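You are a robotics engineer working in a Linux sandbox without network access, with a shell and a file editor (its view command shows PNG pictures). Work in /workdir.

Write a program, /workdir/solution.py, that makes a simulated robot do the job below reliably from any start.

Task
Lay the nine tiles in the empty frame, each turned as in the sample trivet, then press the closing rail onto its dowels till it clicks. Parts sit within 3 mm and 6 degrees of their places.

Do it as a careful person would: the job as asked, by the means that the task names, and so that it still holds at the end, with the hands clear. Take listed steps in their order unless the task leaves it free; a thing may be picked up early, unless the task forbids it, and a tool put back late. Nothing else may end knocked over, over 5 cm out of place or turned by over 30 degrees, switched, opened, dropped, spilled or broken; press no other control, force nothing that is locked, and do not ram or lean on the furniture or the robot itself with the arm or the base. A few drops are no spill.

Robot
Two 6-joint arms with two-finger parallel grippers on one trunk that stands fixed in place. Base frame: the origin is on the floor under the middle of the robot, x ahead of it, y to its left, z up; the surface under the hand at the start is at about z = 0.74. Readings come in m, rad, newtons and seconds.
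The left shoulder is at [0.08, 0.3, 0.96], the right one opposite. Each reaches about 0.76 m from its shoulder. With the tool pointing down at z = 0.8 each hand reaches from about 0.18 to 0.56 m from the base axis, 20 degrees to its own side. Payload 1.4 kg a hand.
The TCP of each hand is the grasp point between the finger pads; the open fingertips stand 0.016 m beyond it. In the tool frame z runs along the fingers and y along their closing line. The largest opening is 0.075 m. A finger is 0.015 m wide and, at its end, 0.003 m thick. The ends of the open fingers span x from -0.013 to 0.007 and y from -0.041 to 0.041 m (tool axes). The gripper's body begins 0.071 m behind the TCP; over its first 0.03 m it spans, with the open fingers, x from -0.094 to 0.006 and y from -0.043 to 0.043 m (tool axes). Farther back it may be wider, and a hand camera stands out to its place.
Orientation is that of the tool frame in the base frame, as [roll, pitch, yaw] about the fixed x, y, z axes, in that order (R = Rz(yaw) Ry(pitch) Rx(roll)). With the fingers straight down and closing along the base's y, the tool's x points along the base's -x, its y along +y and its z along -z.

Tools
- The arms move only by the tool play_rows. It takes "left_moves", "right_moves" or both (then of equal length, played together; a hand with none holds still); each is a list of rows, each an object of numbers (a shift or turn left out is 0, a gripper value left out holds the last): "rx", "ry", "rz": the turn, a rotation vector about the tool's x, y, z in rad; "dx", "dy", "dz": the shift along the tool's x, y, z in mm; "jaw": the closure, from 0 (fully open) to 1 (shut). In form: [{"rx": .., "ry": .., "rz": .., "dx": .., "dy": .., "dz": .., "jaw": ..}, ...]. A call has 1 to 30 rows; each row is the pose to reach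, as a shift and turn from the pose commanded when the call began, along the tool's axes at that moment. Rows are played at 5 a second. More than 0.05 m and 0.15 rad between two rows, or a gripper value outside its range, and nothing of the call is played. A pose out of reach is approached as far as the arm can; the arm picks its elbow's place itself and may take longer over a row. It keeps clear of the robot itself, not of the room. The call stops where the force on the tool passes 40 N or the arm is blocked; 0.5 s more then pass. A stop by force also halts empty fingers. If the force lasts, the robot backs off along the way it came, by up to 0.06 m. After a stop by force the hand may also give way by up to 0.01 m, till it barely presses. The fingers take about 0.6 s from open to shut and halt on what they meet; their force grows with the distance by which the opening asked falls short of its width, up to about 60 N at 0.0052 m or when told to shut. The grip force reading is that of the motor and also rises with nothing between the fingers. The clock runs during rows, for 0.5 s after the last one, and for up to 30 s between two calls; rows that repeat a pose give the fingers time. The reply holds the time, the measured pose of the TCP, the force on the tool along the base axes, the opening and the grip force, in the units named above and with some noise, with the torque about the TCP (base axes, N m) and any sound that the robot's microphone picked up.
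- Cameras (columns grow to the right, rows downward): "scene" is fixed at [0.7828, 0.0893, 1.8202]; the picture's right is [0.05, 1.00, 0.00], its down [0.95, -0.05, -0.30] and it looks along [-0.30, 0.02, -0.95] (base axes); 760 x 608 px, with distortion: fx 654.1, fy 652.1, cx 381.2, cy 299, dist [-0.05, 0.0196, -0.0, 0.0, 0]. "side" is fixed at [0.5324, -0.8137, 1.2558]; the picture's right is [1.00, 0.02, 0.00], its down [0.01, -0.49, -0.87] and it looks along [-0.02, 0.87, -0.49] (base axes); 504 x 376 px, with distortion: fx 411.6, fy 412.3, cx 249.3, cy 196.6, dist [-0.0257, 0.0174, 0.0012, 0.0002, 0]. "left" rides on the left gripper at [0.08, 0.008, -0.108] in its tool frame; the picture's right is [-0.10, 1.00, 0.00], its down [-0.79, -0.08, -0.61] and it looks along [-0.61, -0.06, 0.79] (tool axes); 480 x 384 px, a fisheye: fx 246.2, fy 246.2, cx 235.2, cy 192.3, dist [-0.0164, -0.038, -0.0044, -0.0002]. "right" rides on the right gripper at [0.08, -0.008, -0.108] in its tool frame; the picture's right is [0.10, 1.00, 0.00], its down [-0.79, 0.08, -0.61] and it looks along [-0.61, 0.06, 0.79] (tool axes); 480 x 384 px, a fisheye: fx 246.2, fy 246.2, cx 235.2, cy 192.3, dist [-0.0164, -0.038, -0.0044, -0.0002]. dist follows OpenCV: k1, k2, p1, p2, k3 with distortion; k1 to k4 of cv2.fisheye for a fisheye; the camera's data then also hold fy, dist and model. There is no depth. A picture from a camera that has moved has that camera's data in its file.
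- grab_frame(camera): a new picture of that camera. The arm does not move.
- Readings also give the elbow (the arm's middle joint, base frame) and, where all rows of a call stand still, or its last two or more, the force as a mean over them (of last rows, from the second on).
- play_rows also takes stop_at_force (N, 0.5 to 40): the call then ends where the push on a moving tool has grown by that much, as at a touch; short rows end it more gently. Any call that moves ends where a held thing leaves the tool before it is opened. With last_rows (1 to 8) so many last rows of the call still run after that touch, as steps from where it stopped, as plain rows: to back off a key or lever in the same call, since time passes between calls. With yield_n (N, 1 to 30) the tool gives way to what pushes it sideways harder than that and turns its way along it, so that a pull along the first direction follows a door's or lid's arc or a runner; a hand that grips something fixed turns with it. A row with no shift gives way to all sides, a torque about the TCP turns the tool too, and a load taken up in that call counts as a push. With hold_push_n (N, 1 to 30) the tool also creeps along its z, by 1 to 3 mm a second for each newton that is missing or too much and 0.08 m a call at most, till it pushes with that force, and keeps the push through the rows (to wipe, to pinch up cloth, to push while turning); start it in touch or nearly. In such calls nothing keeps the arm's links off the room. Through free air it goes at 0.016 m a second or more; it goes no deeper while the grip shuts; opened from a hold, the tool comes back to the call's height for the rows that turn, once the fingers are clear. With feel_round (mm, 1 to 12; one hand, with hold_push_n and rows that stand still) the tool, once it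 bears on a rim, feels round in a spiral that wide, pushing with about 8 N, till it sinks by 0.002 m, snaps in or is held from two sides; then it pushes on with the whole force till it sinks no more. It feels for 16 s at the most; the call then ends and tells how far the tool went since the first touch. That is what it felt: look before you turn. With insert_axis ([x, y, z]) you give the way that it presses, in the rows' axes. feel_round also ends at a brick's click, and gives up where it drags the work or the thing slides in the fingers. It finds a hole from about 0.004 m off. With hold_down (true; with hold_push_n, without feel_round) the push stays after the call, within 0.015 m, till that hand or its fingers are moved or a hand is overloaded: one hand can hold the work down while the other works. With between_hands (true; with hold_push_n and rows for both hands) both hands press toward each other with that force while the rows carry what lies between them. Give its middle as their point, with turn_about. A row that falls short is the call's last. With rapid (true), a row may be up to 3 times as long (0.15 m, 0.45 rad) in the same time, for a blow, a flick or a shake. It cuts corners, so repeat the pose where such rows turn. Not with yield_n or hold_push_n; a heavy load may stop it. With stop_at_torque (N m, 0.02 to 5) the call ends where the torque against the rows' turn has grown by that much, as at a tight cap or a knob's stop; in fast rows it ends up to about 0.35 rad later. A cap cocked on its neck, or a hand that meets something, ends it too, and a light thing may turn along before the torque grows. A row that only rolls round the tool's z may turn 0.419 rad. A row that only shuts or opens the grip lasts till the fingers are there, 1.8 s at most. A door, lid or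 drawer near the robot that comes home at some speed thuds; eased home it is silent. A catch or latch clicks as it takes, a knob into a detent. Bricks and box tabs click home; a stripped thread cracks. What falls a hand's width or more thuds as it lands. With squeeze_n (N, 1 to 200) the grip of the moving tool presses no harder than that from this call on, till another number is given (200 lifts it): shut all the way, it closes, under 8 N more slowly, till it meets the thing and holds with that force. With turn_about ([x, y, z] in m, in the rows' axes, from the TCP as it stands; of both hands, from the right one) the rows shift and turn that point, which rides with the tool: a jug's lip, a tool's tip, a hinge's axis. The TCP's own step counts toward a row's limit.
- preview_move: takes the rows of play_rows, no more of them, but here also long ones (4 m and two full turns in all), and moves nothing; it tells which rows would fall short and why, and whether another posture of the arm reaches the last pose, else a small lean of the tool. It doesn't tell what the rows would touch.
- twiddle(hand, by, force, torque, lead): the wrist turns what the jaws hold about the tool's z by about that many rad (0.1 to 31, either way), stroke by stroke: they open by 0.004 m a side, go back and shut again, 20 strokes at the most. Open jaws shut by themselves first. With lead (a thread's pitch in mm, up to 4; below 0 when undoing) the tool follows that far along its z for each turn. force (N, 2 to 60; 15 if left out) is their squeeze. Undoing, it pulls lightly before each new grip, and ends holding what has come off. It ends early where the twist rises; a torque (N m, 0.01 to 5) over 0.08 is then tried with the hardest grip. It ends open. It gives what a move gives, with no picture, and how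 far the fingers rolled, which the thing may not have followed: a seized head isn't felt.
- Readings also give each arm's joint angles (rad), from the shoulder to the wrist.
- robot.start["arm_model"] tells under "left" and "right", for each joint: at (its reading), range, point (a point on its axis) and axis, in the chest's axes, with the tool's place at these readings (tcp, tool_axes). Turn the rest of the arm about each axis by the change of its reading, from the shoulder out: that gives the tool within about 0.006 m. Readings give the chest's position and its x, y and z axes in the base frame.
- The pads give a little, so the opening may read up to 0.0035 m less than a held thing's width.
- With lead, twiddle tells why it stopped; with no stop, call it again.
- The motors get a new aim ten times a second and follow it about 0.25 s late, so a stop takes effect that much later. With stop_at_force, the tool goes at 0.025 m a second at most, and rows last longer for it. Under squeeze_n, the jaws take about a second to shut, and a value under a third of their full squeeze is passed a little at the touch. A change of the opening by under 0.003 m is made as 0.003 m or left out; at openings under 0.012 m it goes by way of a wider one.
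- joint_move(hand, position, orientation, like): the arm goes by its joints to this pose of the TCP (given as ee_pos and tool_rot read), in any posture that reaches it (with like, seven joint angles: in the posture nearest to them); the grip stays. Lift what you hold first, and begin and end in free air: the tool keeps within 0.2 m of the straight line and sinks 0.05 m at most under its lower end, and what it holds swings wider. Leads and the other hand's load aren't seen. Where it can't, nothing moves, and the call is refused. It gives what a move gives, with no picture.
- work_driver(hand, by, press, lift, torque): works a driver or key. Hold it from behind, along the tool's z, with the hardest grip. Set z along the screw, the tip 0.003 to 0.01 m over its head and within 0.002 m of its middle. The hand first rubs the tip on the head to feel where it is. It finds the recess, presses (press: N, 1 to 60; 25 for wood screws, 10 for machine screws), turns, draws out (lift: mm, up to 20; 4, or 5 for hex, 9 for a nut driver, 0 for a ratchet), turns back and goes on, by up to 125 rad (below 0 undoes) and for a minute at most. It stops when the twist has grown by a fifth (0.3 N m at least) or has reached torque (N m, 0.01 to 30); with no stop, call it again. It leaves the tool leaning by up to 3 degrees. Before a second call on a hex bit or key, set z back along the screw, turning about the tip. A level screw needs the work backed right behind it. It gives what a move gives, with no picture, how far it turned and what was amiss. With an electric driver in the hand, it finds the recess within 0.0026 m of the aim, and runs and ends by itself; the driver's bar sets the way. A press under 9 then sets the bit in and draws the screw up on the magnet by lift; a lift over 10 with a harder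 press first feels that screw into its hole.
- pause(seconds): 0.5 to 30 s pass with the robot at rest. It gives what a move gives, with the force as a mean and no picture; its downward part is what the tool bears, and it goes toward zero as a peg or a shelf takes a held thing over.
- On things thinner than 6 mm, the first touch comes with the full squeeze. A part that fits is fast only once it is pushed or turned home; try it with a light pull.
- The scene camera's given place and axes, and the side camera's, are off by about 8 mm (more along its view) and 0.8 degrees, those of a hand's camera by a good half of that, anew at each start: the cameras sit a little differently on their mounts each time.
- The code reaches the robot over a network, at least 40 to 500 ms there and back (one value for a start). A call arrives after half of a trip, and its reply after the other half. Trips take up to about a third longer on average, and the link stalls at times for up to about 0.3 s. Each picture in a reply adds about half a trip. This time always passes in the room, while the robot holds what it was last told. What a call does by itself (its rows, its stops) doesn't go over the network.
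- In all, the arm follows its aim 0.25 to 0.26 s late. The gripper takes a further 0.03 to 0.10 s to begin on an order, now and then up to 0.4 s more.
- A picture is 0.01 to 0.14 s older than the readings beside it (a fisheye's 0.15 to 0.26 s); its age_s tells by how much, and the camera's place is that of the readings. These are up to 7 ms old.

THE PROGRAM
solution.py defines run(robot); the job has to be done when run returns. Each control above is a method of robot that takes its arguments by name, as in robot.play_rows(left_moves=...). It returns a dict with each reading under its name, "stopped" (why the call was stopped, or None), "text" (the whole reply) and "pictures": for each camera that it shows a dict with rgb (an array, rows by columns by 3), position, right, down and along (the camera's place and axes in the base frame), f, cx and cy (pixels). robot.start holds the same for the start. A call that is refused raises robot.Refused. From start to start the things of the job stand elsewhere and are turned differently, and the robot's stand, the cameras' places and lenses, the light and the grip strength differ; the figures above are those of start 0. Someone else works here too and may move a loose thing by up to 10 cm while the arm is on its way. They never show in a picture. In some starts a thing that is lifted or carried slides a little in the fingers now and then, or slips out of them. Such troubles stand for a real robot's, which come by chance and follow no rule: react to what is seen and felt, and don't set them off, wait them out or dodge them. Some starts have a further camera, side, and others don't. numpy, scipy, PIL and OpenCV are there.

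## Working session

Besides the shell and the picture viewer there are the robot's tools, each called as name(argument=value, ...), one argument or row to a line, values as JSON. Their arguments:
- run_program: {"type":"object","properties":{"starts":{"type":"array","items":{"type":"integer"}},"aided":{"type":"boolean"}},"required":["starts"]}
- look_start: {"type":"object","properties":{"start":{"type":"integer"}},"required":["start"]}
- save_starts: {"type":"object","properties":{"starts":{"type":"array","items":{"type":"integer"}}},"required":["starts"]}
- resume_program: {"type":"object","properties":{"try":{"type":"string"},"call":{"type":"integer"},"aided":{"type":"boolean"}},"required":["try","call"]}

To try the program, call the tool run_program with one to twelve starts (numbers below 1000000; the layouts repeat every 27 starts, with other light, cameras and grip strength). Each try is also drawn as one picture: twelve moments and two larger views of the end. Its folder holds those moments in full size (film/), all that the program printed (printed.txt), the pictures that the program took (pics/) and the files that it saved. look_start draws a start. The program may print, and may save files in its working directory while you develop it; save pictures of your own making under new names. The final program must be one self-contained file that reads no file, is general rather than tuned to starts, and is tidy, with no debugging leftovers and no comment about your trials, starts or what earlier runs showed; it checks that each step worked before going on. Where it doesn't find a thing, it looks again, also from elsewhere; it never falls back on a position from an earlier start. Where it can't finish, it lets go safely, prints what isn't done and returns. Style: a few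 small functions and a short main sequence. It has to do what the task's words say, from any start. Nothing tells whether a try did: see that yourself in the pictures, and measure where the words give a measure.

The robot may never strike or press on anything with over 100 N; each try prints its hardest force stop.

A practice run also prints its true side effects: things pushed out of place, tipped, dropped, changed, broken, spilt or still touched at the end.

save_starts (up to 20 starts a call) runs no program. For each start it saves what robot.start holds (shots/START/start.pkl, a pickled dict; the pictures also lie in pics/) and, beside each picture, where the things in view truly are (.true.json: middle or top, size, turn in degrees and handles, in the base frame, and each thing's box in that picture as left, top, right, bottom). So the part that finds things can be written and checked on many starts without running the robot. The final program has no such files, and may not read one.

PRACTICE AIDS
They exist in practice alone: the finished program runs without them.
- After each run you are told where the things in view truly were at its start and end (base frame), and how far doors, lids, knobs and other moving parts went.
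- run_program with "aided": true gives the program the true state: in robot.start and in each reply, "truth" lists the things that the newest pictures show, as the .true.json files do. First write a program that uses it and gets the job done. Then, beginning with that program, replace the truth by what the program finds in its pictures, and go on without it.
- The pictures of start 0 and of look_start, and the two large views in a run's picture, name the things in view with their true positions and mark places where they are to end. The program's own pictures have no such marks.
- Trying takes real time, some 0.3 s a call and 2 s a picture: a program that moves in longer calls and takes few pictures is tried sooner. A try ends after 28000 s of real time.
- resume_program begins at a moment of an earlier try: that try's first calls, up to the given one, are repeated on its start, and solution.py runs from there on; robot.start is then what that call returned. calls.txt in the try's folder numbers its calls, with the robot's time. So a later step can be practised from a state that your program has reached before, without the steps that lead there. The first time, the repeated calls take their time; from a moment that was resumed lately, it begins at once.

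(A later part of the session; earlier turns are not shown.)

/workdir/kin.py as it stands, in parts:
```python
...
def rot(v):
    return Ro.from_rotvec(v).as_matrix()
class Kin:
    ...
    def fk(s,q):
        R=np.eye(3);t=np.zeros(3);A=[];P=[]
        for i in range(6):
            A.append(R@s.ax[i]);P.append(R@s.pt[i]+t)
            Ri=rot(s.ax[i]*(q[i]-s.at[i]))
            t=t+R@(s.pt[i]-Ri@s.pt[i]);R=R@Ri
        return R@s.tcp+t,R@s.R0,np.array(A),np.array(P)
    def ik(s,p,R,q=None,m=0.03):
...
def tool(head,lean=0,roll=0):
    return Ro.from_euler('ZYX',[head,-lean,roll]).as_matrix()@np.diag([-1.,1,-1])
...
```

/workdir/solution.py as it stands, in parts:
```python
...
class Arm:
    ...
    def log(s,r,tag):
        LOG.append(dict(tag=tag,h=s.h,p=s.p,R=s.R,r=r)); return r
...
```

run_program(
  starts=[0,6,9],
  aided=true,
)

```text
start 0: the program ran to its end; ended at 142 s after 130 calls; force stops 0; side effects: none; picture: runs/006_start0/film.png
truly, at the start (base frame, m): green tile middle [0.595, 0.2, 0.745], turned 62.0 degrees; yellow tile middle [0.4, -0.259, 0.745], turned 96.0 degrees; blue tile middle [0.496, 0.371, 0.745], turned 152.0 degrees; yellow tile middle [0.555, -0.345, 0.745], turned 155.0 degrees; blue tile middle [0.532, -0.124, 0.745], turned -177.0 degrees; yellow tile middle [0.701, 0.374, 0.745], turned 39.0 degrees; blue tile middle [0.467, 0.477, 0.745], turned 137.0 degrees; yellow tile middle [0.244, 0.308, 0.745], turned -162.0 degrees; blue tile middle [0.502, 0.237, 0.745], turned -29.0 degrees; closing rail middle [0.356, -0.124, 0.745], turned 150.0 degrees; empty trivet frame middle [0.48, 0.05, 0.75], turned -90.0 degrees
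truly, at the end (base frame, m): green tile middle [0.595, 0.2, 0.745], turned 62.0 degrees; yellow tile middle [0.4, -0.259, 0.745], turned 96.0 degrees; blue tile middle [0.496, 0.371, 0.745], turned 152.0 degrees; yellow tile middle [0.555, -0.345, 0.745], turned 155.0 degrees; blue tile middle [0.532, -0.124, 0.745], turned -177.0 degrees; yellow tile middle [0.701, 0.374, 0.745], turned 39.0 degrees; blue tile middle [0.467, 0.477, 0.745], turned 137.0 degrees; yellow tile middle [0.244, 0.308, 0.745], turned -162.0 degrees; blue tile middle [0.502, 0.237, 0.745], turned -29.0 degrees; closing rail middle [0.356, -0.124, 0.745], turned 150.0 degrees; empty trivet frame middle [0.48, 0.05, 0.75], turned -90.0 degrees; sample trivet middle [0.765, 0.05, 0.868], turned -90.0 degrees

start 6: the program ran to its end; ended at 143 s after 130 calls; force stops 0; side effects: none; picture: runs/006_start6/film.png
truly, at the start (base frame, m): green tile middle [0.435, 0.293, 0.745], turned -1.0 degrees; yellow tile middle [0.467, -0.404, 0.745], turned 6.0 degrees; blue tile middle [0.471, 0.165, 0.745], turned -167.0 degrees; yellow tile middle [0.295, -0.179, 0.745], turned 145.0 degrees; blue tile middle [0.633, -0.352, 0.745], turned -35.0 degrees; yellow tile middle [0.312, 0.042, 0.745], turned -54.0 degrees; blue tile middle [0.461, 0.094, 0.745], turned -177.0 degrees; yellow tile middle [0.269, 0.252, 0.745], turned 19.0 degrees; blue tile middle [0.631, 0.187, 0.745], turned -67.0 degrees; closing rail middle [0.471, -0.275, 0.745], turned -158.0 degrees; empty trivet frame middle [0.48, -0.05, 0.75], turned -90.0 degrees
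truly, at the end (base frame, m): green tile middle [0.435, 0.293, 0.745], turned -1.0 degrees; yellow tile middle [0.467, -0.404, 0.745], turned 6.0 degrees; blue tile middle [0.471, 0.165, 0.745], turned -167.0 degrees; yellow tile middle [0.295, -0.179, 0.745], turned 145.0 degrees; blue tile middle [0.633, -0.352, 0.745], turned -35.0 degrees; yellow tile middle [0.312, 0.042, 0.745], turned -54.0 degrees; blue tile middle [0.461, 0.094, 0.745], turned -177.0 degrees; yellow tile middle [0.269, 0.252, 0.745], turned 19.0 degrees; blue tile middle [0.631, 0.187, 0.745], turned -67.0 degrees; closing rail middle [0.471, -0.275, 0.745], turned -158.0 degrees; empty trivet frame middle [0.48, -0.05, 0.75], turned -90.0 degrees; sample trivet middle [0.764, -0.05, 0.868], turned -90.0 degrees

start 9: the program ran to its end; ended at 139 s after 130 calls; force stops 0; side effects: none; picture: runs/006_start9/film.png
truly, at the start (base frame, m): green tile middle [0.632, 0.068, 0.745], turned -138.0 degrees; yellow tile middle [0.607, -0.202, 0.745], turned -124.0 degrees; blue tile middle [0.522, 0.132, 0.745], turned -91.0 degrees; yellow tile middle [0.55, -0.397, 0.745], turned 130.0 degrees; blue tile middle [0.552, -0.308, 0.745], turned -83.0 degrees; yellow tile middle [0.614, 0.17, 0.745], turned 71.0 degrees; blue tile middle [0.41, 0.364, 0.745], turned -111.0 degrees; yellow tile middle [0.445, 0.123, 0.745], turned -170.0 degrees; blue tile middle [0.227, 0.104, 0.745], turned 95.0 degrees; closing rail middle [0.36, -0.2, 0.745], turned 163.0 degrees; empty trivet frame middle [0.48, -0.05, 0.75], turned -90.0 degrees
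truly, at the end (base frame, m): green tile middle [0.632, 0.068, 0.745], turned -138.0 degrees; yellow tile middle [0.607, -0.202, 0.745], turned -124.0 degrees; blue tile middle [0.522, 0.132, 0.745], turned -91.0 degrees; yellow tile middle [0.55, -0.397, 0.745], turned 130.0 degrees; blue tile middle [0.552, -0.308, 0.745], turned -83.0 degrees; yellow tile middle [0.614, 0.17, 0.745], turned 71.0 degrees; blue tile middle [0.41, 0.364, 0.745], turned -111.0 degrees; yellow tile middle [0.445, 0.123, 0.745], turned -170.0 degrees; blue tile middle [0.227, 0.104, 0.745], turned 95.0 degrees; closing rail middle [0.36, -0.2, 0.745], turned 163.0 degrees; empty trivet frame middle [0.48, -0.05, 0.75], turned -90.0 degrees; sample trivet middle [0.764, -0.05, 0.868], turned -90.0 degrees
```

```bash
ls /workdir/runs/*
```

```text
/workdir/runs/003_start1:
pics

/workdir/runs/004_start0:
calls.txt
film
film.png
pics
printed.txt
solution.py

/workdir/runs/005_start0:
calls.txt
film
film.png
pics
printed.txt
solution.py

/workdir/runs/006_start0:
calls.txt
film
film.png
log.pkl
pics
printed.txt
solution.py

/workdir/runs/006_start6:
calls.txt
film
film.png
log.pkl
pics
printed.txt
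solution.py

/workdir/runs/006_start9:
calls.txt
film
film.png
log.pkl
pics
printed.txt
solution.py
```

```bash
cd /workdir; ls -l --time-style=full-iso runs/006*/film.png runs/006*/solution.py solution.py; python3 -c "import matplotlib; print(matplotlib.__version__)"; cat > an1.py <<'E'
import pickle,numpy as np,sys
from kin import *
np.set_printoptions(linewidth=200,precision=1,suppress=True)
st,L=pickle.load(open(f'runs/{sys.argv[1]}/log.pkl','rb'))
K=Kin(st,'right');qp=None
for e in L:
    if e['h']!='right' or 'right_ee_pos' not in e['r']: continue
    r=e['r'];qr=np.array(r['right_joint angles'])[K.k]
    qc,_=K.ik(e['p'],e['R'],qr); qm,_=K.ik(np.array(r['right_ee_pos']),Ro.from_euler('xyz',r['right_tool_rot']).as_matrix(),qr)
    if qp is None: qp=qc
    print(f"{e['tag']:7s}",'dq',np.round((qc-qp)*1e3).astype(int),'lag',np.round((qc-qr)*1e3).astype(int),'err mm',(np.array(r['right_ee_pos'])-e['p'])*1e3,'F',r['right_wrist_force'],'fk',(K.fk(qr)[0]-r['right_ee_pos'])*1e3)
    qp=qc
E
python3 an1.py 006_start0 | head -80
```

```text
-rw-r--r-- 1 agent agent 1071838 1970-01-01 00:00:00.000000000 +0000 runs/006_start0/film.png
-rw-r--r-- 1 agent agent    3438 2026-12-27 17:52:06.356956895 +0000 runs/006_start0/solution.py
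-rw-r--r-- 1 agent agent 1140185 1970-01-01 00:00:00.000000000 +0000 runs/006_start6/film.png
-rw-r--r-- 1 agent agent    3438 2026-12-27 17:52:03.140616180 +0000 runs/006_start6/solution.py
-rw-r--r-- 1 agent agent 1120087 1970-01-01 00:00:00.000000000 +0000 runs/006_start9/film.png
-rw-r--r-- 1 agent agent    3438 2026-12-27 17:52:03.758414149 +0000 runs/006_start9/solution.py
-rw-r--r-- 1 agent agent    3438 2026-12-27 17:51:34.243291069 +0000 solution.py
jm      dq [0 0 0 0 0 0] lag [10  1 15 -8  2 -4] err mm [ 3.9 -1.5  3.5] F [-2.2, -0.6, 0.4] fk [ 0.5 -0.3  0.2]
step    dq [ 1  0  2  1 -4  3] lag [ 4  0  5 -7 -2 -2] err mm [ 1.2 -1.6  1.5] F [2.4, 2.3, 0.9] fk [-0.1 -0.2 -0. ]
step    dq [  5   4  -2 -10  -7   2] lag [  3   4   4 -17  -8   0] err mm [-0.8 -3.5  2.7] F [-1.0, -1.6, -0.6] fk [-0.2  0.3  0.1]
step    dq [ -7   1  -6 -11  -7  -2] lag [  0   5  -2  -9 -10  -2] err mm [-1.3 -2.1  1.6] F [-0.1, 0.1, 0.0] fk [ 0.1 -0.3  0. ]
step    dq [-2  4 -3  6 -8  1] lag [ 0  9 -6 -3 -6  0] err mm [-0.8 -1.3  2.2] F [-1.1, -0.7, 0.4] fk [0.2 0.  0.2]
step    dq [ 3  2 -4 -2 -6  2] lag [ -2   9  -8  -7 -12   2] err mm [-2.  -2.5  2.1] F [-3.9, -1.4, 0.7] fk [-0.1  0.  -0. ]
step    dq [-2 -1 -2  4  2  4] lag [ -2  11 -10   0 -12   1] err mm [-1.8 -1.5  1.4] F [-0.5, -1.3, 0.5] fk [ 0.7 -0.4  0.5]
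step    dq [-4 -2  3 16 -6 13] lag [-4  7 -5  7 -5  8] err mm [0.6 0.8 1.3] F [-3.4, -1.9, 1.2] fk [-0.4 -0.1 -0.1]
step    dq [ 4  1  4  6 12 21] lag [-2 10 -1  8  3 10] err mm [2.1 1.9 3.1] F [0.7, 0.0, 1.1] fk [-0.1  0.2  0.3]
step    dq [10  5  5 -7 10 14] lag [ 6 13 -3  3 10  7] err mm [2.1 0.4 5. ] F [2.0, 0.4, 1.9] fk [-0.4 -0.5 -0.4]
step    dq [ 0  3  5  1 -2 -3] lag [ 4 14  2  4  7  5] err mm [3.5 1.1 6.4] F [0.3, -0.3, 1.0] fk [-0.1  0.  -0.6]
step    dq [-2 -4  9 -4  3 -9] lag [ 1 12  4  1  6 -1] err mm [2.4 2.  5.1] F [4.8, 3.0, 0.9] fk [ 0.3 -0.   0.3]
step    dq [  4   1   7 -20   4  -5] lag [ 6 11  1 -6  7 -3] err mm [ 1.2 -0.6  5. ] F [1.7, 0.9, 1.0] fk [-0.1  0.1 -0.1]
step    dq [  6  -3  10 -21  -2   1] lag [  8   8   6 -12   6  -3] err mm [ 1.1 -1.5  4.7] F [-1.9, -1.5, 0.9] fk [ 0.4 -0.4  0.1]
step    dq [  2   5   4 -14  -3 -13] lag [  4  11   7 -12   2  -5] err mm [ 1.4 -0.2  6.3] F [1.5, 0.3, 0.5] fk [ 0.1 -0.1 -0.1]
step    dq [-5  4  1  7 -6  3] lag [ 0 12  9 -5 -1 -4] err mm [3.1 1.1 6.3] F [1.1, 0.5, 0.6] fk [0.1 0.5 0.2]
step    dq [-6  7 -4  3  1  7] lag [-2 14  2 -2 -1  3] err mm [2.1 1.9 6.5] F [-0.2, 0.6, 0.9] fk [-0.3 -0.1 -0.3]
step    dq [ -3  -1 -11  -5   6   8] lag [-4 11 -9 -6  3  3] err mm [-3.   1.   2.7] F [-0.5, 0.2, 0.6] fk [-0.3 -0.5 -0. ]
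step    dq [-3 -8 -5 -8  0  5] lag [ -5   3 -12 -10   4   4] err mm [-6.2 -0.2 -0.7] F [-1.4, -0.7, 0.8] fk [-0.2 -0.4  0.1]
step    dq [-11  -5  -7   1   1  -1] lag [ -5  -2 -13  -7   4   3] err mm [-7.2 -0.7 -3.2] F [-1.8, -0.4, -0.4] fk [0.2 0.4 0.2]
step    dq [-2 -7  1 12  9  4] lag [-1 -9 -7  3 10  4] err mm [-3.6  0.6 -4.5] F [1.0, 0.4, -1.0] fk [ 0.1 -0.3 -0.4]
step    dq [ 3 -2  0  0  5 -9] lag [ -1 -11  -5   1   8  -4] err mm [-3.2  0.7 -4.9] F [-1.1, -0.4, -1.1] fk [-0.1 -0.3 -0.2]
step    dq [-3  0 -3 -4 -5 -8] lag [ -3 -11  -6  -1   4  -5] err mm [-4.2 -0.3 -5.5] F [0.3, 0.4, -1.1] fk [-0.   0.5  0.1]
step    dq [ 1  5 -2 11  9  1] lag [-2 -6 -5  5  7 -6] err mm [-2.4  0.7 -3.4] F [-0.1, -0.1, -0.3] fk [ 0.2  0.6 -0.2]
step    dq [-8  7  0 13  8 -1] lag [-7  0 -7 12  8 -5] err mm [-0.7  4.  -1.1] F [0.7, 1.2, 0.5] fk [-0.5  0.4 -0.3]
step    dq [-1  1 -8  9 -3  5] lag [ -5   1 -13  18   5  -2] err mm [-1.1  3.  -2.7] F [-0.7, 0.5, -0.8] fk [ 0.1 -0.4 -0. ]
step    dq [  0  -1  -8   3  -2 -13] lag [ -3   1 -10  14   5  -5] err mm [-1.   2.1 -2.4] F [1.9, 2.2, -1.0] fk [0.2 0.2 0.2]
step    dq [  3  -2  -8 -16   2 -13] lag [ -1  -2 -11  -2   5 -10] err mm [-4.6 -0.2 -2.8] F [-1.3, -0.1, -0.8] fk [ 0.2 -0.1 -0. ]
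step    dq [  2  -4   4  -7   1 -22] lag [ 1 -5 -5 -7  5 -5] err mm [-4.2 -1.2 -2.9] F [-1.0, 0.3, 0.0] fk [0.2 0.1 0.1]
step    dq [ 9  1  9 -1  7 -9] lag [ 4 -5  0 -5 10 -5] err mm [-1.4 -0.8 -1.9] F [-4.2, -2.3, -0.7] fk [-0.4  0.2  0.3]
step    dq [  9  -1   0  11 -13  -6] lag [ 5 -6  0  4  0 -4] err mm [ 1.2 -1.6 -2.8] F [-4.8, -1.3, 0.0] fk [-0.2  0.   0.1]
pause   dq [0 0 0 0 0 0] lag [ 3 -6  0  6  0 -4] err mm [ 1.6 -0.8 -2.6] F [0.5, 0.5, -0.4] fk [-0.6  0.2 -0.1]
pause   dq [0 0 0 0 0 0] lag [ 3 -6  0  6  0 -4] err mm [ 1.6 -0.8 -2.6] F [0.9, 0.0, 0.0] fk [-0.6  0.2 -0.1]
pause   dq [0 0 0 0 0 0] lag [ 3 -6  0  6  0 -4] err mm [ 1.6 -0.8 -2.6] F [1.0, 0.4, 0.3] fk [-0.6  0.2 -0.1]
dither  dq [-2 -9  8 24 -3 21] lag [ 1 -8 -1 -1  0  1] err mm [-1.4 -1.  -3.2] F [1.8, 0.9, -0.6] fk [-0.1 -0.1 -0.1]
dither  dq [0 0 0 0 0 0] lag [ 1 -8  3  0  2  3] err mm [-0.5 -0.1 -2.3] F [2.9, 1.4, -0.4] fk [ 0.2 -0.1 -0.3]
dither  dq [0 0 0 0 0 0] lag [-1 -8 -2  0  2  3] err mm [-2.2 -0.2 -3.4] F [-2.1, -1.0, -0.3] fk [ 0.1 -0.  -0.1]
jm      dq [ -12 -144  288 -631  118 -241] lag [ -5 -18   8  -7   8  -5] err mm [-2.9  3.  -6.4] F [5.9, 4.1, -0.7] fk [ 0.  -0.3 -0.1]
step    dq [-1 -4  3 -2 -4  4] lag [ -2 -22  11  -9   6  -3] err mm [-2.3  1.3 -7.6] F [3.2, 2.3, -1.2] fk [-0.1  0.  -0.2]
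step    dq [ -2   3   3  -5 -17  -9] lag [ -6 -17   8 -11 -11  -6] err mm [-2.5  0.1 -6.2] F [5.7, 3.1, -1.0] fk [0.2 0.  0.2]
step    dq [  3   2   0  11 -19  -9] lag [ -1 -15   8  -2  -7  -4] err mm [ 0.4 -0.2 -5. ] F [1.2, 2.2, -1.9] fk [0.  0.1 0.5]
step    dq [  0   3  -3   1 -20   2] lag [ -2 -11   5  -1  -6  -5] err mm [ 0.   0.2 -4. ] F [0.0, 0.4, -2.1] fk [-0.2  0.1  0.2]
step    dq [  3   0  -2 -10 -10  13] lag [ -1 -12   3  -7  -9   6] err mm [-1.7 -2.3 -5.4] F [1.1, -0.6, -1.7] fk [0.3 0.3 0.6]
step    dq [ 2  9 -4 -1 -1 12] lag [-1 -5 -1 -8 -9  9] err mm [-1.8 -2.9 -2.7] F [0.7, 0.3, 0.4] fk [-0.2  0.4 -0.4]
step    dq [  1   2  -5  24   6 -10] lag [ 2 -1 -6  5 -3 -1] err mm [-0.7 -2.  -2.6] F [0.3, -0.3, -1.0] fk [0.3 0.4 0.5]
step    dq [-3  2 -4 24 18 -8] lag [ 1 -1 -6  7  8 -6] err mm [-0.8  1.3 -1.4] F [-1.4, -1.6, -0.2] fk [-0.  -0.5 -0.3]
step    dq [-4 -4 -4 -2 25  9] lag [-2 -6 -6  3 10  0] err mm [-2.8  1.  -3.9] F [-6.6, -1.6, -1.0] fk [-0.1  0.4 -0.1]
step    dq [ -7  -8  -8 -13  -8  -4] lag [ -5 -14   0 -12   2  -2] err mm [-5.6  1.1 -6.8] F [-3.6, -1.2, -1.0] fk [-0.  -0.4 -0.7]
step    dq [  2  -7   1 -14  12  -1] lag [ -4 -19   0 -12   5  -5] err mm [-6.1  0.7 -9.7] F [0.6, 0.8, -1.2] fk [-0.  -0.4 -0.1]
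step    dq [  0   6   2 -20  11  -1] lag [ -4 -13   2 -14  13  -6] err mm [-5.7  2.1 -6.7] F [0.5, 1.5, -0.5] fk [ 0.1 -0.1  0.2]
step    dq [ 5  0  6 -4  2  1] lag [ -1 -13   8 -17  13  -3] err mm [-3.5  1.3 -4.8] F [4.9, 3.3, -1.0] fk [-0.2 -0.2 -0.1]
step    dq [ 0  9  3 -5 -7 -2] lag [ -1  -4   7 -13   5  -5] err mm [-1.8  1.1 -0.9] F [1.8, 1.0, 0.3] fk [ 0.1 -0.2  0.1]
step    dq [  0   7   1  -3 -14  -8] lag [ -4   1   7 -16  -7  -8] err mm [-0.9  0.8  2.3] F [-0.7, 0.5, 1.5] fk [-0.5 -0.2 -0.6]
step    dq [ 11   6  -1 -11 -14  -4] lag [  3  10   6 -15  -7  -7] err mm [ 1.7 -2.4  5.2] F [1.8, 0.3, 1.3] fk [-0.6  0.3  0.2]
step    dq [ 6 -2 -5  8 -1 -4] lag [ 2  6  1 -9 -8 -8] err mm [ 0.8 -1.8  3.2] F [-6.2, -2.6, -0.3] fk [-0.6 -0.3 -0.5]
step    dq [  1  -6 -13   8  -5  -9] lag [  1   3  -6  -2 -10  -5] err mm [-0.8 -3.3 -0.9] F [1.8, 0.1, -0.1] fk [-0.4  0.5  0.1]
step    dq [-4 -2 -9 -5  7  4] lag [ 0 -1 -3 -8 -3 -2] err mm [-2.5 -1.9 -1.9] F [-2.8, -2.1, -1.2] fk [ 0.1  0.5 -0.2]
step    dq [-7 -1 -2  1 -2 11] lag [-3  0 -7 -4 -1  4] err mm [-3.1 -0.5 -2.4] F [4.2, 2.7, -0.8] fk [-0.3 -0.1 -0.3]
step    dq [  0   1   5 -28   5   8] lag [ -1   0  -2 -15   3  12] err mm [-3.8 -1.2 -1.5] F [3.8, 2.6, -0.7] fk [-0.3 -0.2 -0.4]
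step    dq [-1 -4  7 -9  5  1] lag [ -2  -3   5 -14   1   6] err mm [-2.2  0.3 -1.3] F [2.6, 1.9, -0.8] fk [-0.1 -0.4 -0.1]
step    dq [ 4 -8 12  1 -1 -1] lag [  0 -12   4  -6   3   5] err mm [-1.7 -0.7 -5.2] F [-0.6, 0.3, 0.2] fk [0.  0.5 0.4]
step    dq [-2 -3 10  2 -6  2] lag [ -3 -12   4  -4  -5   3] err mm [-1.3  0.1 -4.9] F [5.0, 2.1, -2.2] fk [-0.  -0.3 -0. ]
step    dq [ 2 -2  9  3  1 -1] lag [ -1 -11  -2   1  -2   4] err mm [-1.2 -1.2 -5.5] F [3.9, 2.8, -0.5] fk [-0.4  0.3 -0.2]
step    dq [ 2 -7  8  5  7 -3] lag [  0 -19   6   4   2   1] err mm [ 0.5  0.7 -6.4] F [3.7, 1.0, -0.4] fk [-0.2 -0.1 -0.1]
step    dq [ 1 -8  9 -6 -1  1] lag [  1 -17   7   0   2   0] err mm [ 0.   0.6 -6.3] F [6.9, 2.3, -1.4] fk [ 0.1 -0.7  0.3]
step    dq [  6  -2   3 -10   1   1] lag [  3 -18   8 -10   2   1] err mm [-1.6 -2.5 -7.6] F [2.3, 0.5, -0.3] fk [0.1 0.7 0.8]
step    dq [ 8  3 -6 16  0 -6] lag [  4 -15   1   1   3  -1] err mm [-0.7 -2.4 -7. ] F [0.4, 0.0, -1.3] fk [0.1 0.4 0.7]
step    dq [ 9  3 -6 16 10  5] lag [  1 -12  -5   9   2   2] err mm [-0.9 -0.6 -6.3] F [-0.6, -0.3, -2.8] fk [-0.1 -0.1  0.1]
pause   dq [0 0 0 0 0 0] lag [  1 -12  -3   9   2   2] err mm [-0.9 -0.6 -6.4] F [0.1, -0.6, -0.9] fk [0.5 0.3 0.8]
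pause   dq [0 0 0 0 0 0] lag [  1 -12  -3   9   2   2] err mm [-0.9 -0.5 -6.3] F [-0.5, 0.3, -0.6] fk [0.5 0.2 0.7]
pause   dq [0 0 0 0 0 0] lag [  1 -12  -3   9   2   2] err mm [-0.8 -0.5 -6.2] F [0.0, 0.1, -2.0] fk [0.4 0.2 0.6]
dither  dq [-33  12  -6  28  20   5] lag [-2 -2  1 -2 -2 -4] err mm [-0.3  0.6 -0.3] F [1.0, -0.9, -0.3] fk [-0.1 -0.3 -0.4]
dither  dq [0 0 0 0 0 0] lag [ 0  0 -2 -3  0  0] err mm [-1.6 -1.2 -1.5] F [0.2, 0.1, 0.3] fk [0.6 0.4 0.7]
dither  dq [0 0 0 0 0 0] lag [-2  0 -8  4 -2  0] err mm [-1.3 -0.7 -2. ] F [1.9, 0.8, 0.1] fk [-0.4  0.2 -0. ]
jm      dq [  148    82  -177   583  -118 -1193] lag [ 3 12 -8  7 -7 -4] err mm [ 1.3 -1.7  2.6] F [-3.3, -3.2, 0.3] fk [0.2 0.1 0.4]
step    dq [-6  8  4 -3 -7 -8] lag [-2 12 -4  6 -7 -5] err mm [1.8 0.1 4.1] F [-4.0, -3.0, 0.6] fk [-0.3  0.6  0. ]
step    dq [-2  1 -1  5  0 -7] lag [-2 12 -5  2 -7 -6] err mm [0.2 0.3 3.4] F [-6.9, -4.5, 0.5] fk [ 0.1 -0.2  0.4]
step    dq [ 2  5 -5 -2  8  3] lag [-2 12 -7  1 -2 -2] err mm [-0.3  0.2  3.7] F [-3.2, -2.7, 0.6] fk [-0.3 -0.  -0.4]
step    dq [  3   6  -7 -13  -2   4] lag [  1  16 -11  -8  -1   2] err mm [-2.6 -2.5  3.7] F [-1.9, -1.8, -1.1] fk [0.4 0.1 0.5]
step    dq [ -1   0  -8 -11  -9   6] lag [ -1   9  -3 -12  -6   5] err mm [-1.4 -2.2  3.4] F [3.0, 0.9, 0.0] fk [-0.3  0.2 -0.2]Traceback (most recent call last):
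  File "<string>", line 1, in <module>
    import matplotlib; print(matplotlib.__version__)
    ^^^^^^^^^^^^^^^^^
ModuleNotFoundError: No module named 'matplotlib'
```

```bash
cd /workdir; python3 - <<'E'
import cv2,numpy as np,pickle
st,L=pickle.load(open('runs/006_start6/log.pkl','rb'))
P=[list(e['r']['pictures'].values())[0]['rgb'] for e in L if e['tag']=='pic']
print(len(P),[p.shape for p in P])
ims=[cv2.resize(i,(768,600),interpolation=cv2.INTER_CUBIC) for i in P[-4:]]
cv2.imwrite('v/a.png',np.vstack([np.hstack(ims[:2]),np.hstack(ims[2:])])[:,:,::-1])
ims=[cv2.resize(i,(768,614),interpolation=cv2.INTER_CUBIC) for i in [P[0],P[3],P[6],P[8]]]
cv2.imwrite('v/b.png',np.vstack([np.hstack(ims[:2]),np.hstack(ims[2:])])[:,:,::-1])
E
```

```text
13 [(384, 480, 3), (384, 480, 3), (384, 480, 3), (384, 480, 3), (384, 480, 3), (384, 480, 3), (384, 480, 3), (384, 480, 3), (384, 480, 3), (376, 504, 3), (376, 504, 3), (384, 480, 3), (384, 480, 3)]
```

View /workdir/v/a.png

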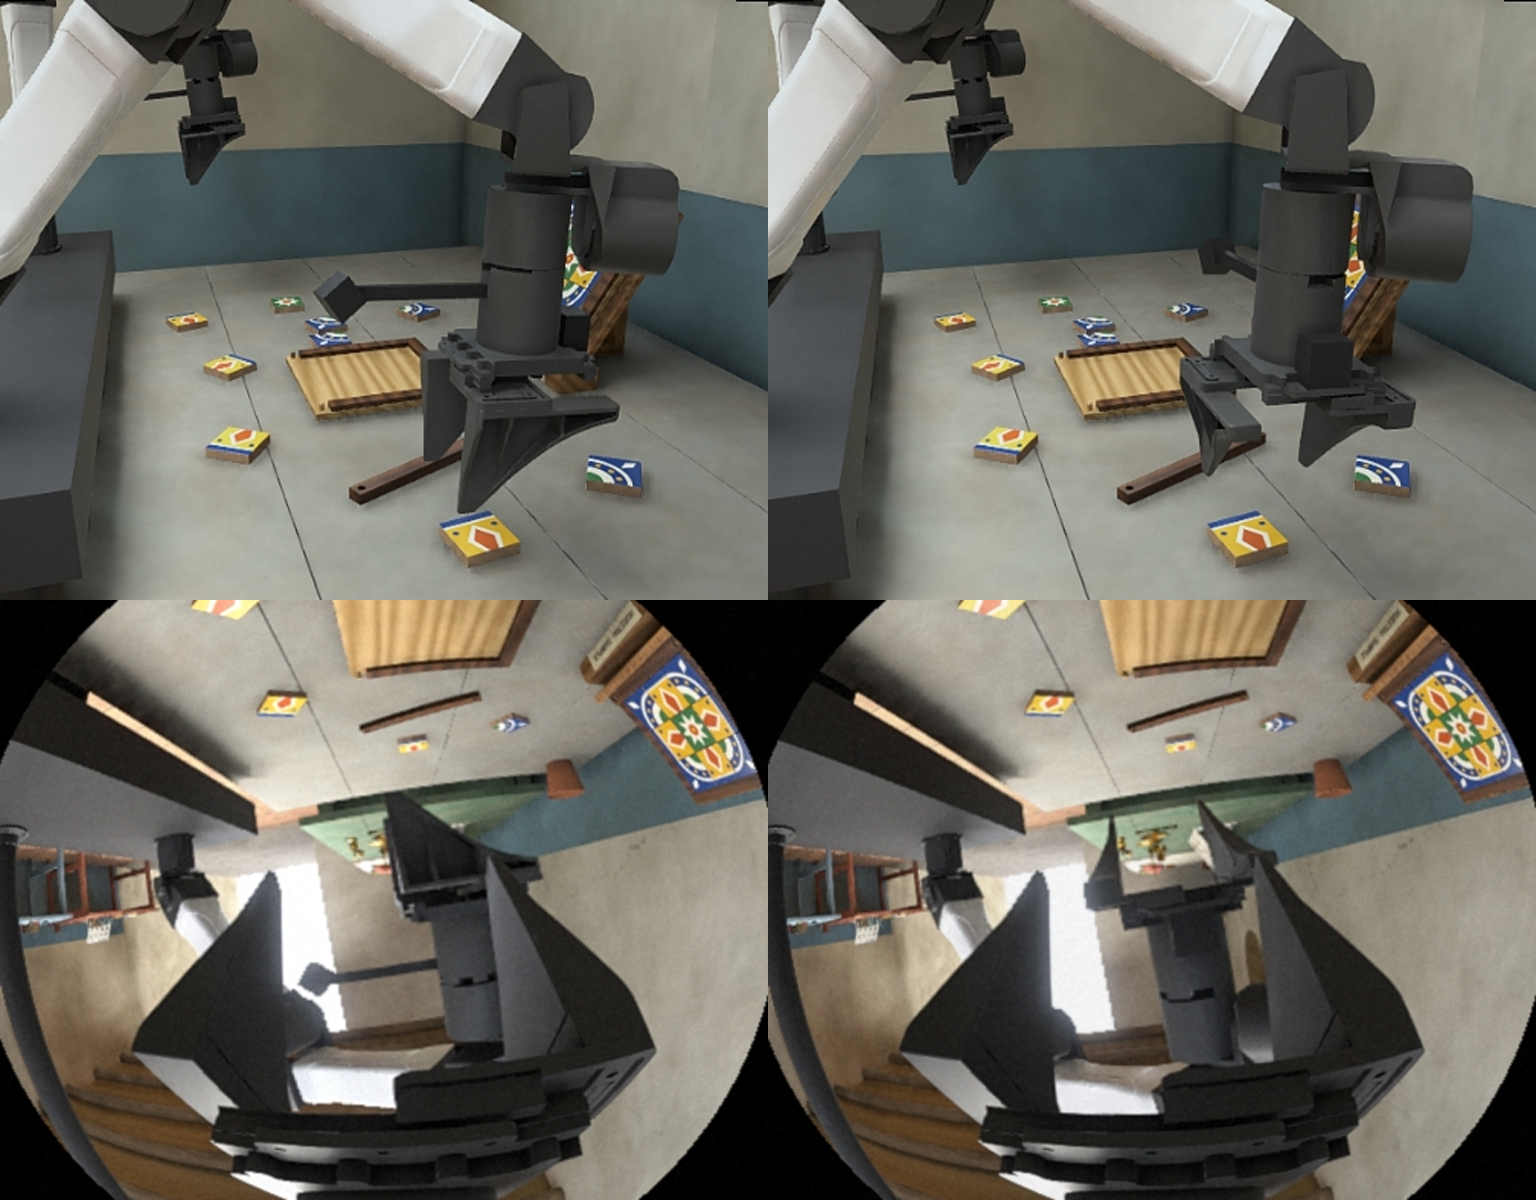

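View /workdir/v/b.png

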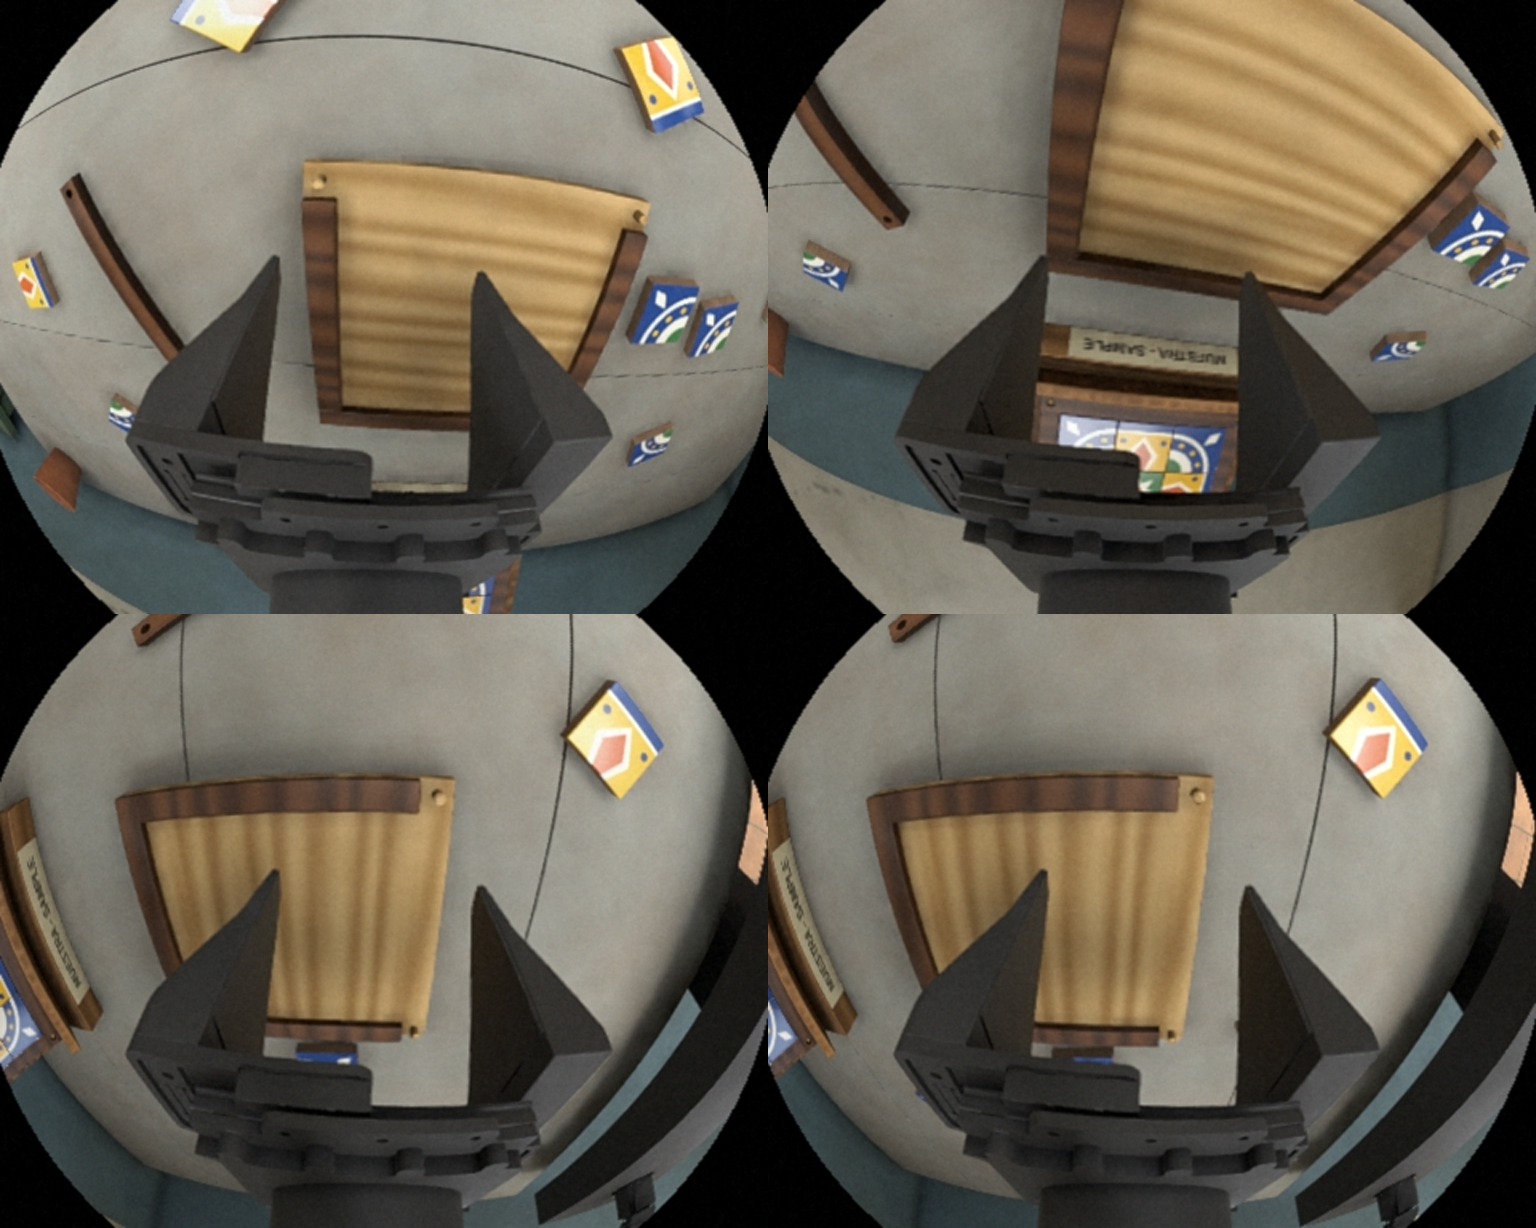

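```bash
cd /workdir; sed -n '1,/^if __name__/p' kin.py | head -n -1 > exp_base.py; cat >> exp_base.py <<'E'
import pickle,time
def rpy(R): return Ro.from_matrix(R).as_euler('xyz').tolist()
LOG=[]
class Arm:
    def __init__(s,robot,h):
        s.r=robot;s.h=h;s.K=Kin(robot.start,h);s.last=robot.start;s.p,s.R=s.pose()
    def pose(s):
        return np.array(s.last[s.h+'_ee_pos']),Ro.from_euler('xyz',s.last[s.h+'_tool_rot']).as_matrix()
    def log(s,r,tag):
        if s.h+'_ee_pos' in r: s.last=r
        LOG.append(dict(tag=tag,h=s.h,p=s.p,R=s.R,r=r,read=s.pose(),q=s.last[s.h+'_joint angles'],gap=s.last[s.h+'_finger_gap'])); return r
    def show(s,tag):
        r=s.last;print(tag,r['t'],'cmd',np.round(s.p*1e3,1),'read',np.round(s.pose()[0]*1e3,1),'F',r[s.h+'_wrist_force'],'gap',r[s.h+'_finger_gap'],r['stopped'],[l for l in r['text'].split('\n') if 'sound' in l or 'heard' in l])
    def jm(s,p,R,tag='jm'):
        r=s.r.joint_move(hand=s.h,position=list(map(float,p)),orientation=rpy(R)); s.p=np.array(p);s.R=R
        return s.log(r,tag)
    def rows(s,poses,tag,jaw=None,**k):
        rows=[]
        for p,R in poses:
            d=s.R.T@(p-s.p)*1000; v=Ro.from_matrix(s.R.T@R).as_rotvec()
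            rows.append(dict(zip(['dx','dy','dz','rx','ry','rz'],map(float,np.r_[d,v]))))
            if jaw is not None: rows[-1]['jaw']=jaw
        r=s.r.play_rows(**{s.h+'_moves':rows},**k); s.p,s.R=poses[-1]
        return s.log(r,tag)
    def line(s,p,R=None,step=0.03,tag='line',**k):
        p=np.array(p);R=s.R if R is None else R
        v=Ro.from_matrix(s.R.T@R).as_rotvec();n=int(max(np.linalg.norm(p-s.p)/step,np.linalg.norm(v)/0.13))+1
        return s.rows([(s.p+(p-s.p)*i/n,s.R@rot(v*i/n)) for i in range(1,n+1)],tag,**k)
    def jaw(s,j,**k): return s.rows([(s.p,s.R)]*3,'jaw',jaw=j,**k)
    def pic(s,cam=None,tag=''):
        return s.log(s.r.grab_frame(camera=cam or s.h),'pic'+tag)
def truth(A,name):
    r=A.r.grab_frame(camera='scene')
    print([(t['name'],t['centre'],t['yaw']) for t in r['truth'] if name in t['name']])
def run(robot):
    try: go(robot)
    finally: pickle.dump((robot.start,LOG),open('log.pkl','wb'))
E
cp exp_base.py solution.py; cat >> solution.py <<'E'
def go(robot):
    A=Arm(robot,'right');B=Arm(robot,'left')
    T=robot.start['truth']
    def r_of(t,sy): return np.hypot(t['centre'][0]-.06,t['centre'][1]-.3*sy)
    F=np.array([t for t in T if 'frame' in t['name']][0]['centre'])
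    A.jm([0.3,-0.4,0.95],tool(0))
    for kind in ['green','blue','yellow']:
        c=[t for t in T if kind in t['name'] and t['centre'][1]>0 and .25<r_of(t,1)<.47]
        if not c: continue
        c=np.array(c[0]['centre'])
        for hd in [-1.2,0,1.0]:
            R=tool(hd); p=c-R[:,0]*0.04; p[2]=0.80
            try: B.jm(p,R); B.pic(tag=kind)
            except robot.Refused as e: print(e)
    B.jm([0.3,0.4,0.95],tool(0))
    for d,hd,ln in [((-.08,-.03,.06),0,0),((-.08,-.03,.05),1.57,0),((-.08,0,.06),0.7,0),((-.06,-.06,.05),-0.7,0),((0,0,.08),0,.4),((-.05,-.03,.05),0,.5),((-.05,-.03,.05),1.57,.3),((0.05,-.03,.2),0.2,.9),((0.1,0,.2),0,1.2)]:
        try: A.jm(F+d,tool(hd,ln)); A.pic(tag='frame')
        except robot.Refused as e: print(e)
    c=np.array([t for t in T if 'rail' in t['name']][0]['centre']); yaw=np.radians([t for t in T if 'rail' in t['name']][0]['yaw'])
    for hd in [(yaw+np.pi/2)%np.pi-np.pi/2,yaw%np.pi-np.pi/2]:
        try: A.jm(c+[0,0,.06],tool(hd)); A.pic(tag='rail')
        except robot.Refused as e: print(e)
    # push the frame
    A.jm(F+[-.125,0,.06],tool(0)); A.jaw(1); A.line(F+[-.125,0,0.005]);A.show('down');A.pic(tag='push')
    for dx in [.02,.03,.04,.05,.06,.07]:
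        A.line(F+[-.125+dx,0,.005],step=.01);A.show('push')
    truth(A,'frame'); A.line(F+[-.125,0,.06])
    c=[t for t in T if 'tile' in t['name'] and t['centre'][1]<0 and .25<r_of(t,-1)<.48]
    if c:
        print(c[0]);c=np.array(c[0]['centre'])
        A.jm(c+[0,0,.06],tool(0))
        for z in [.03,.025,.02,.015,.01,.005,0,-.005]:
            A.line(c+[0,0,z],step=.01);A.show('down')
        A.pic(tag='drag')
        for dx in [.01,.02,.03,.04,.05]:
            A.line(c+[-dx,0,-.005],step=.01);A.show('drag')
        A.pic(tag='drag')
        A.line(c+[-.05,0,.06]); truth(A,'tile')
E
```

```text
(no output)
```

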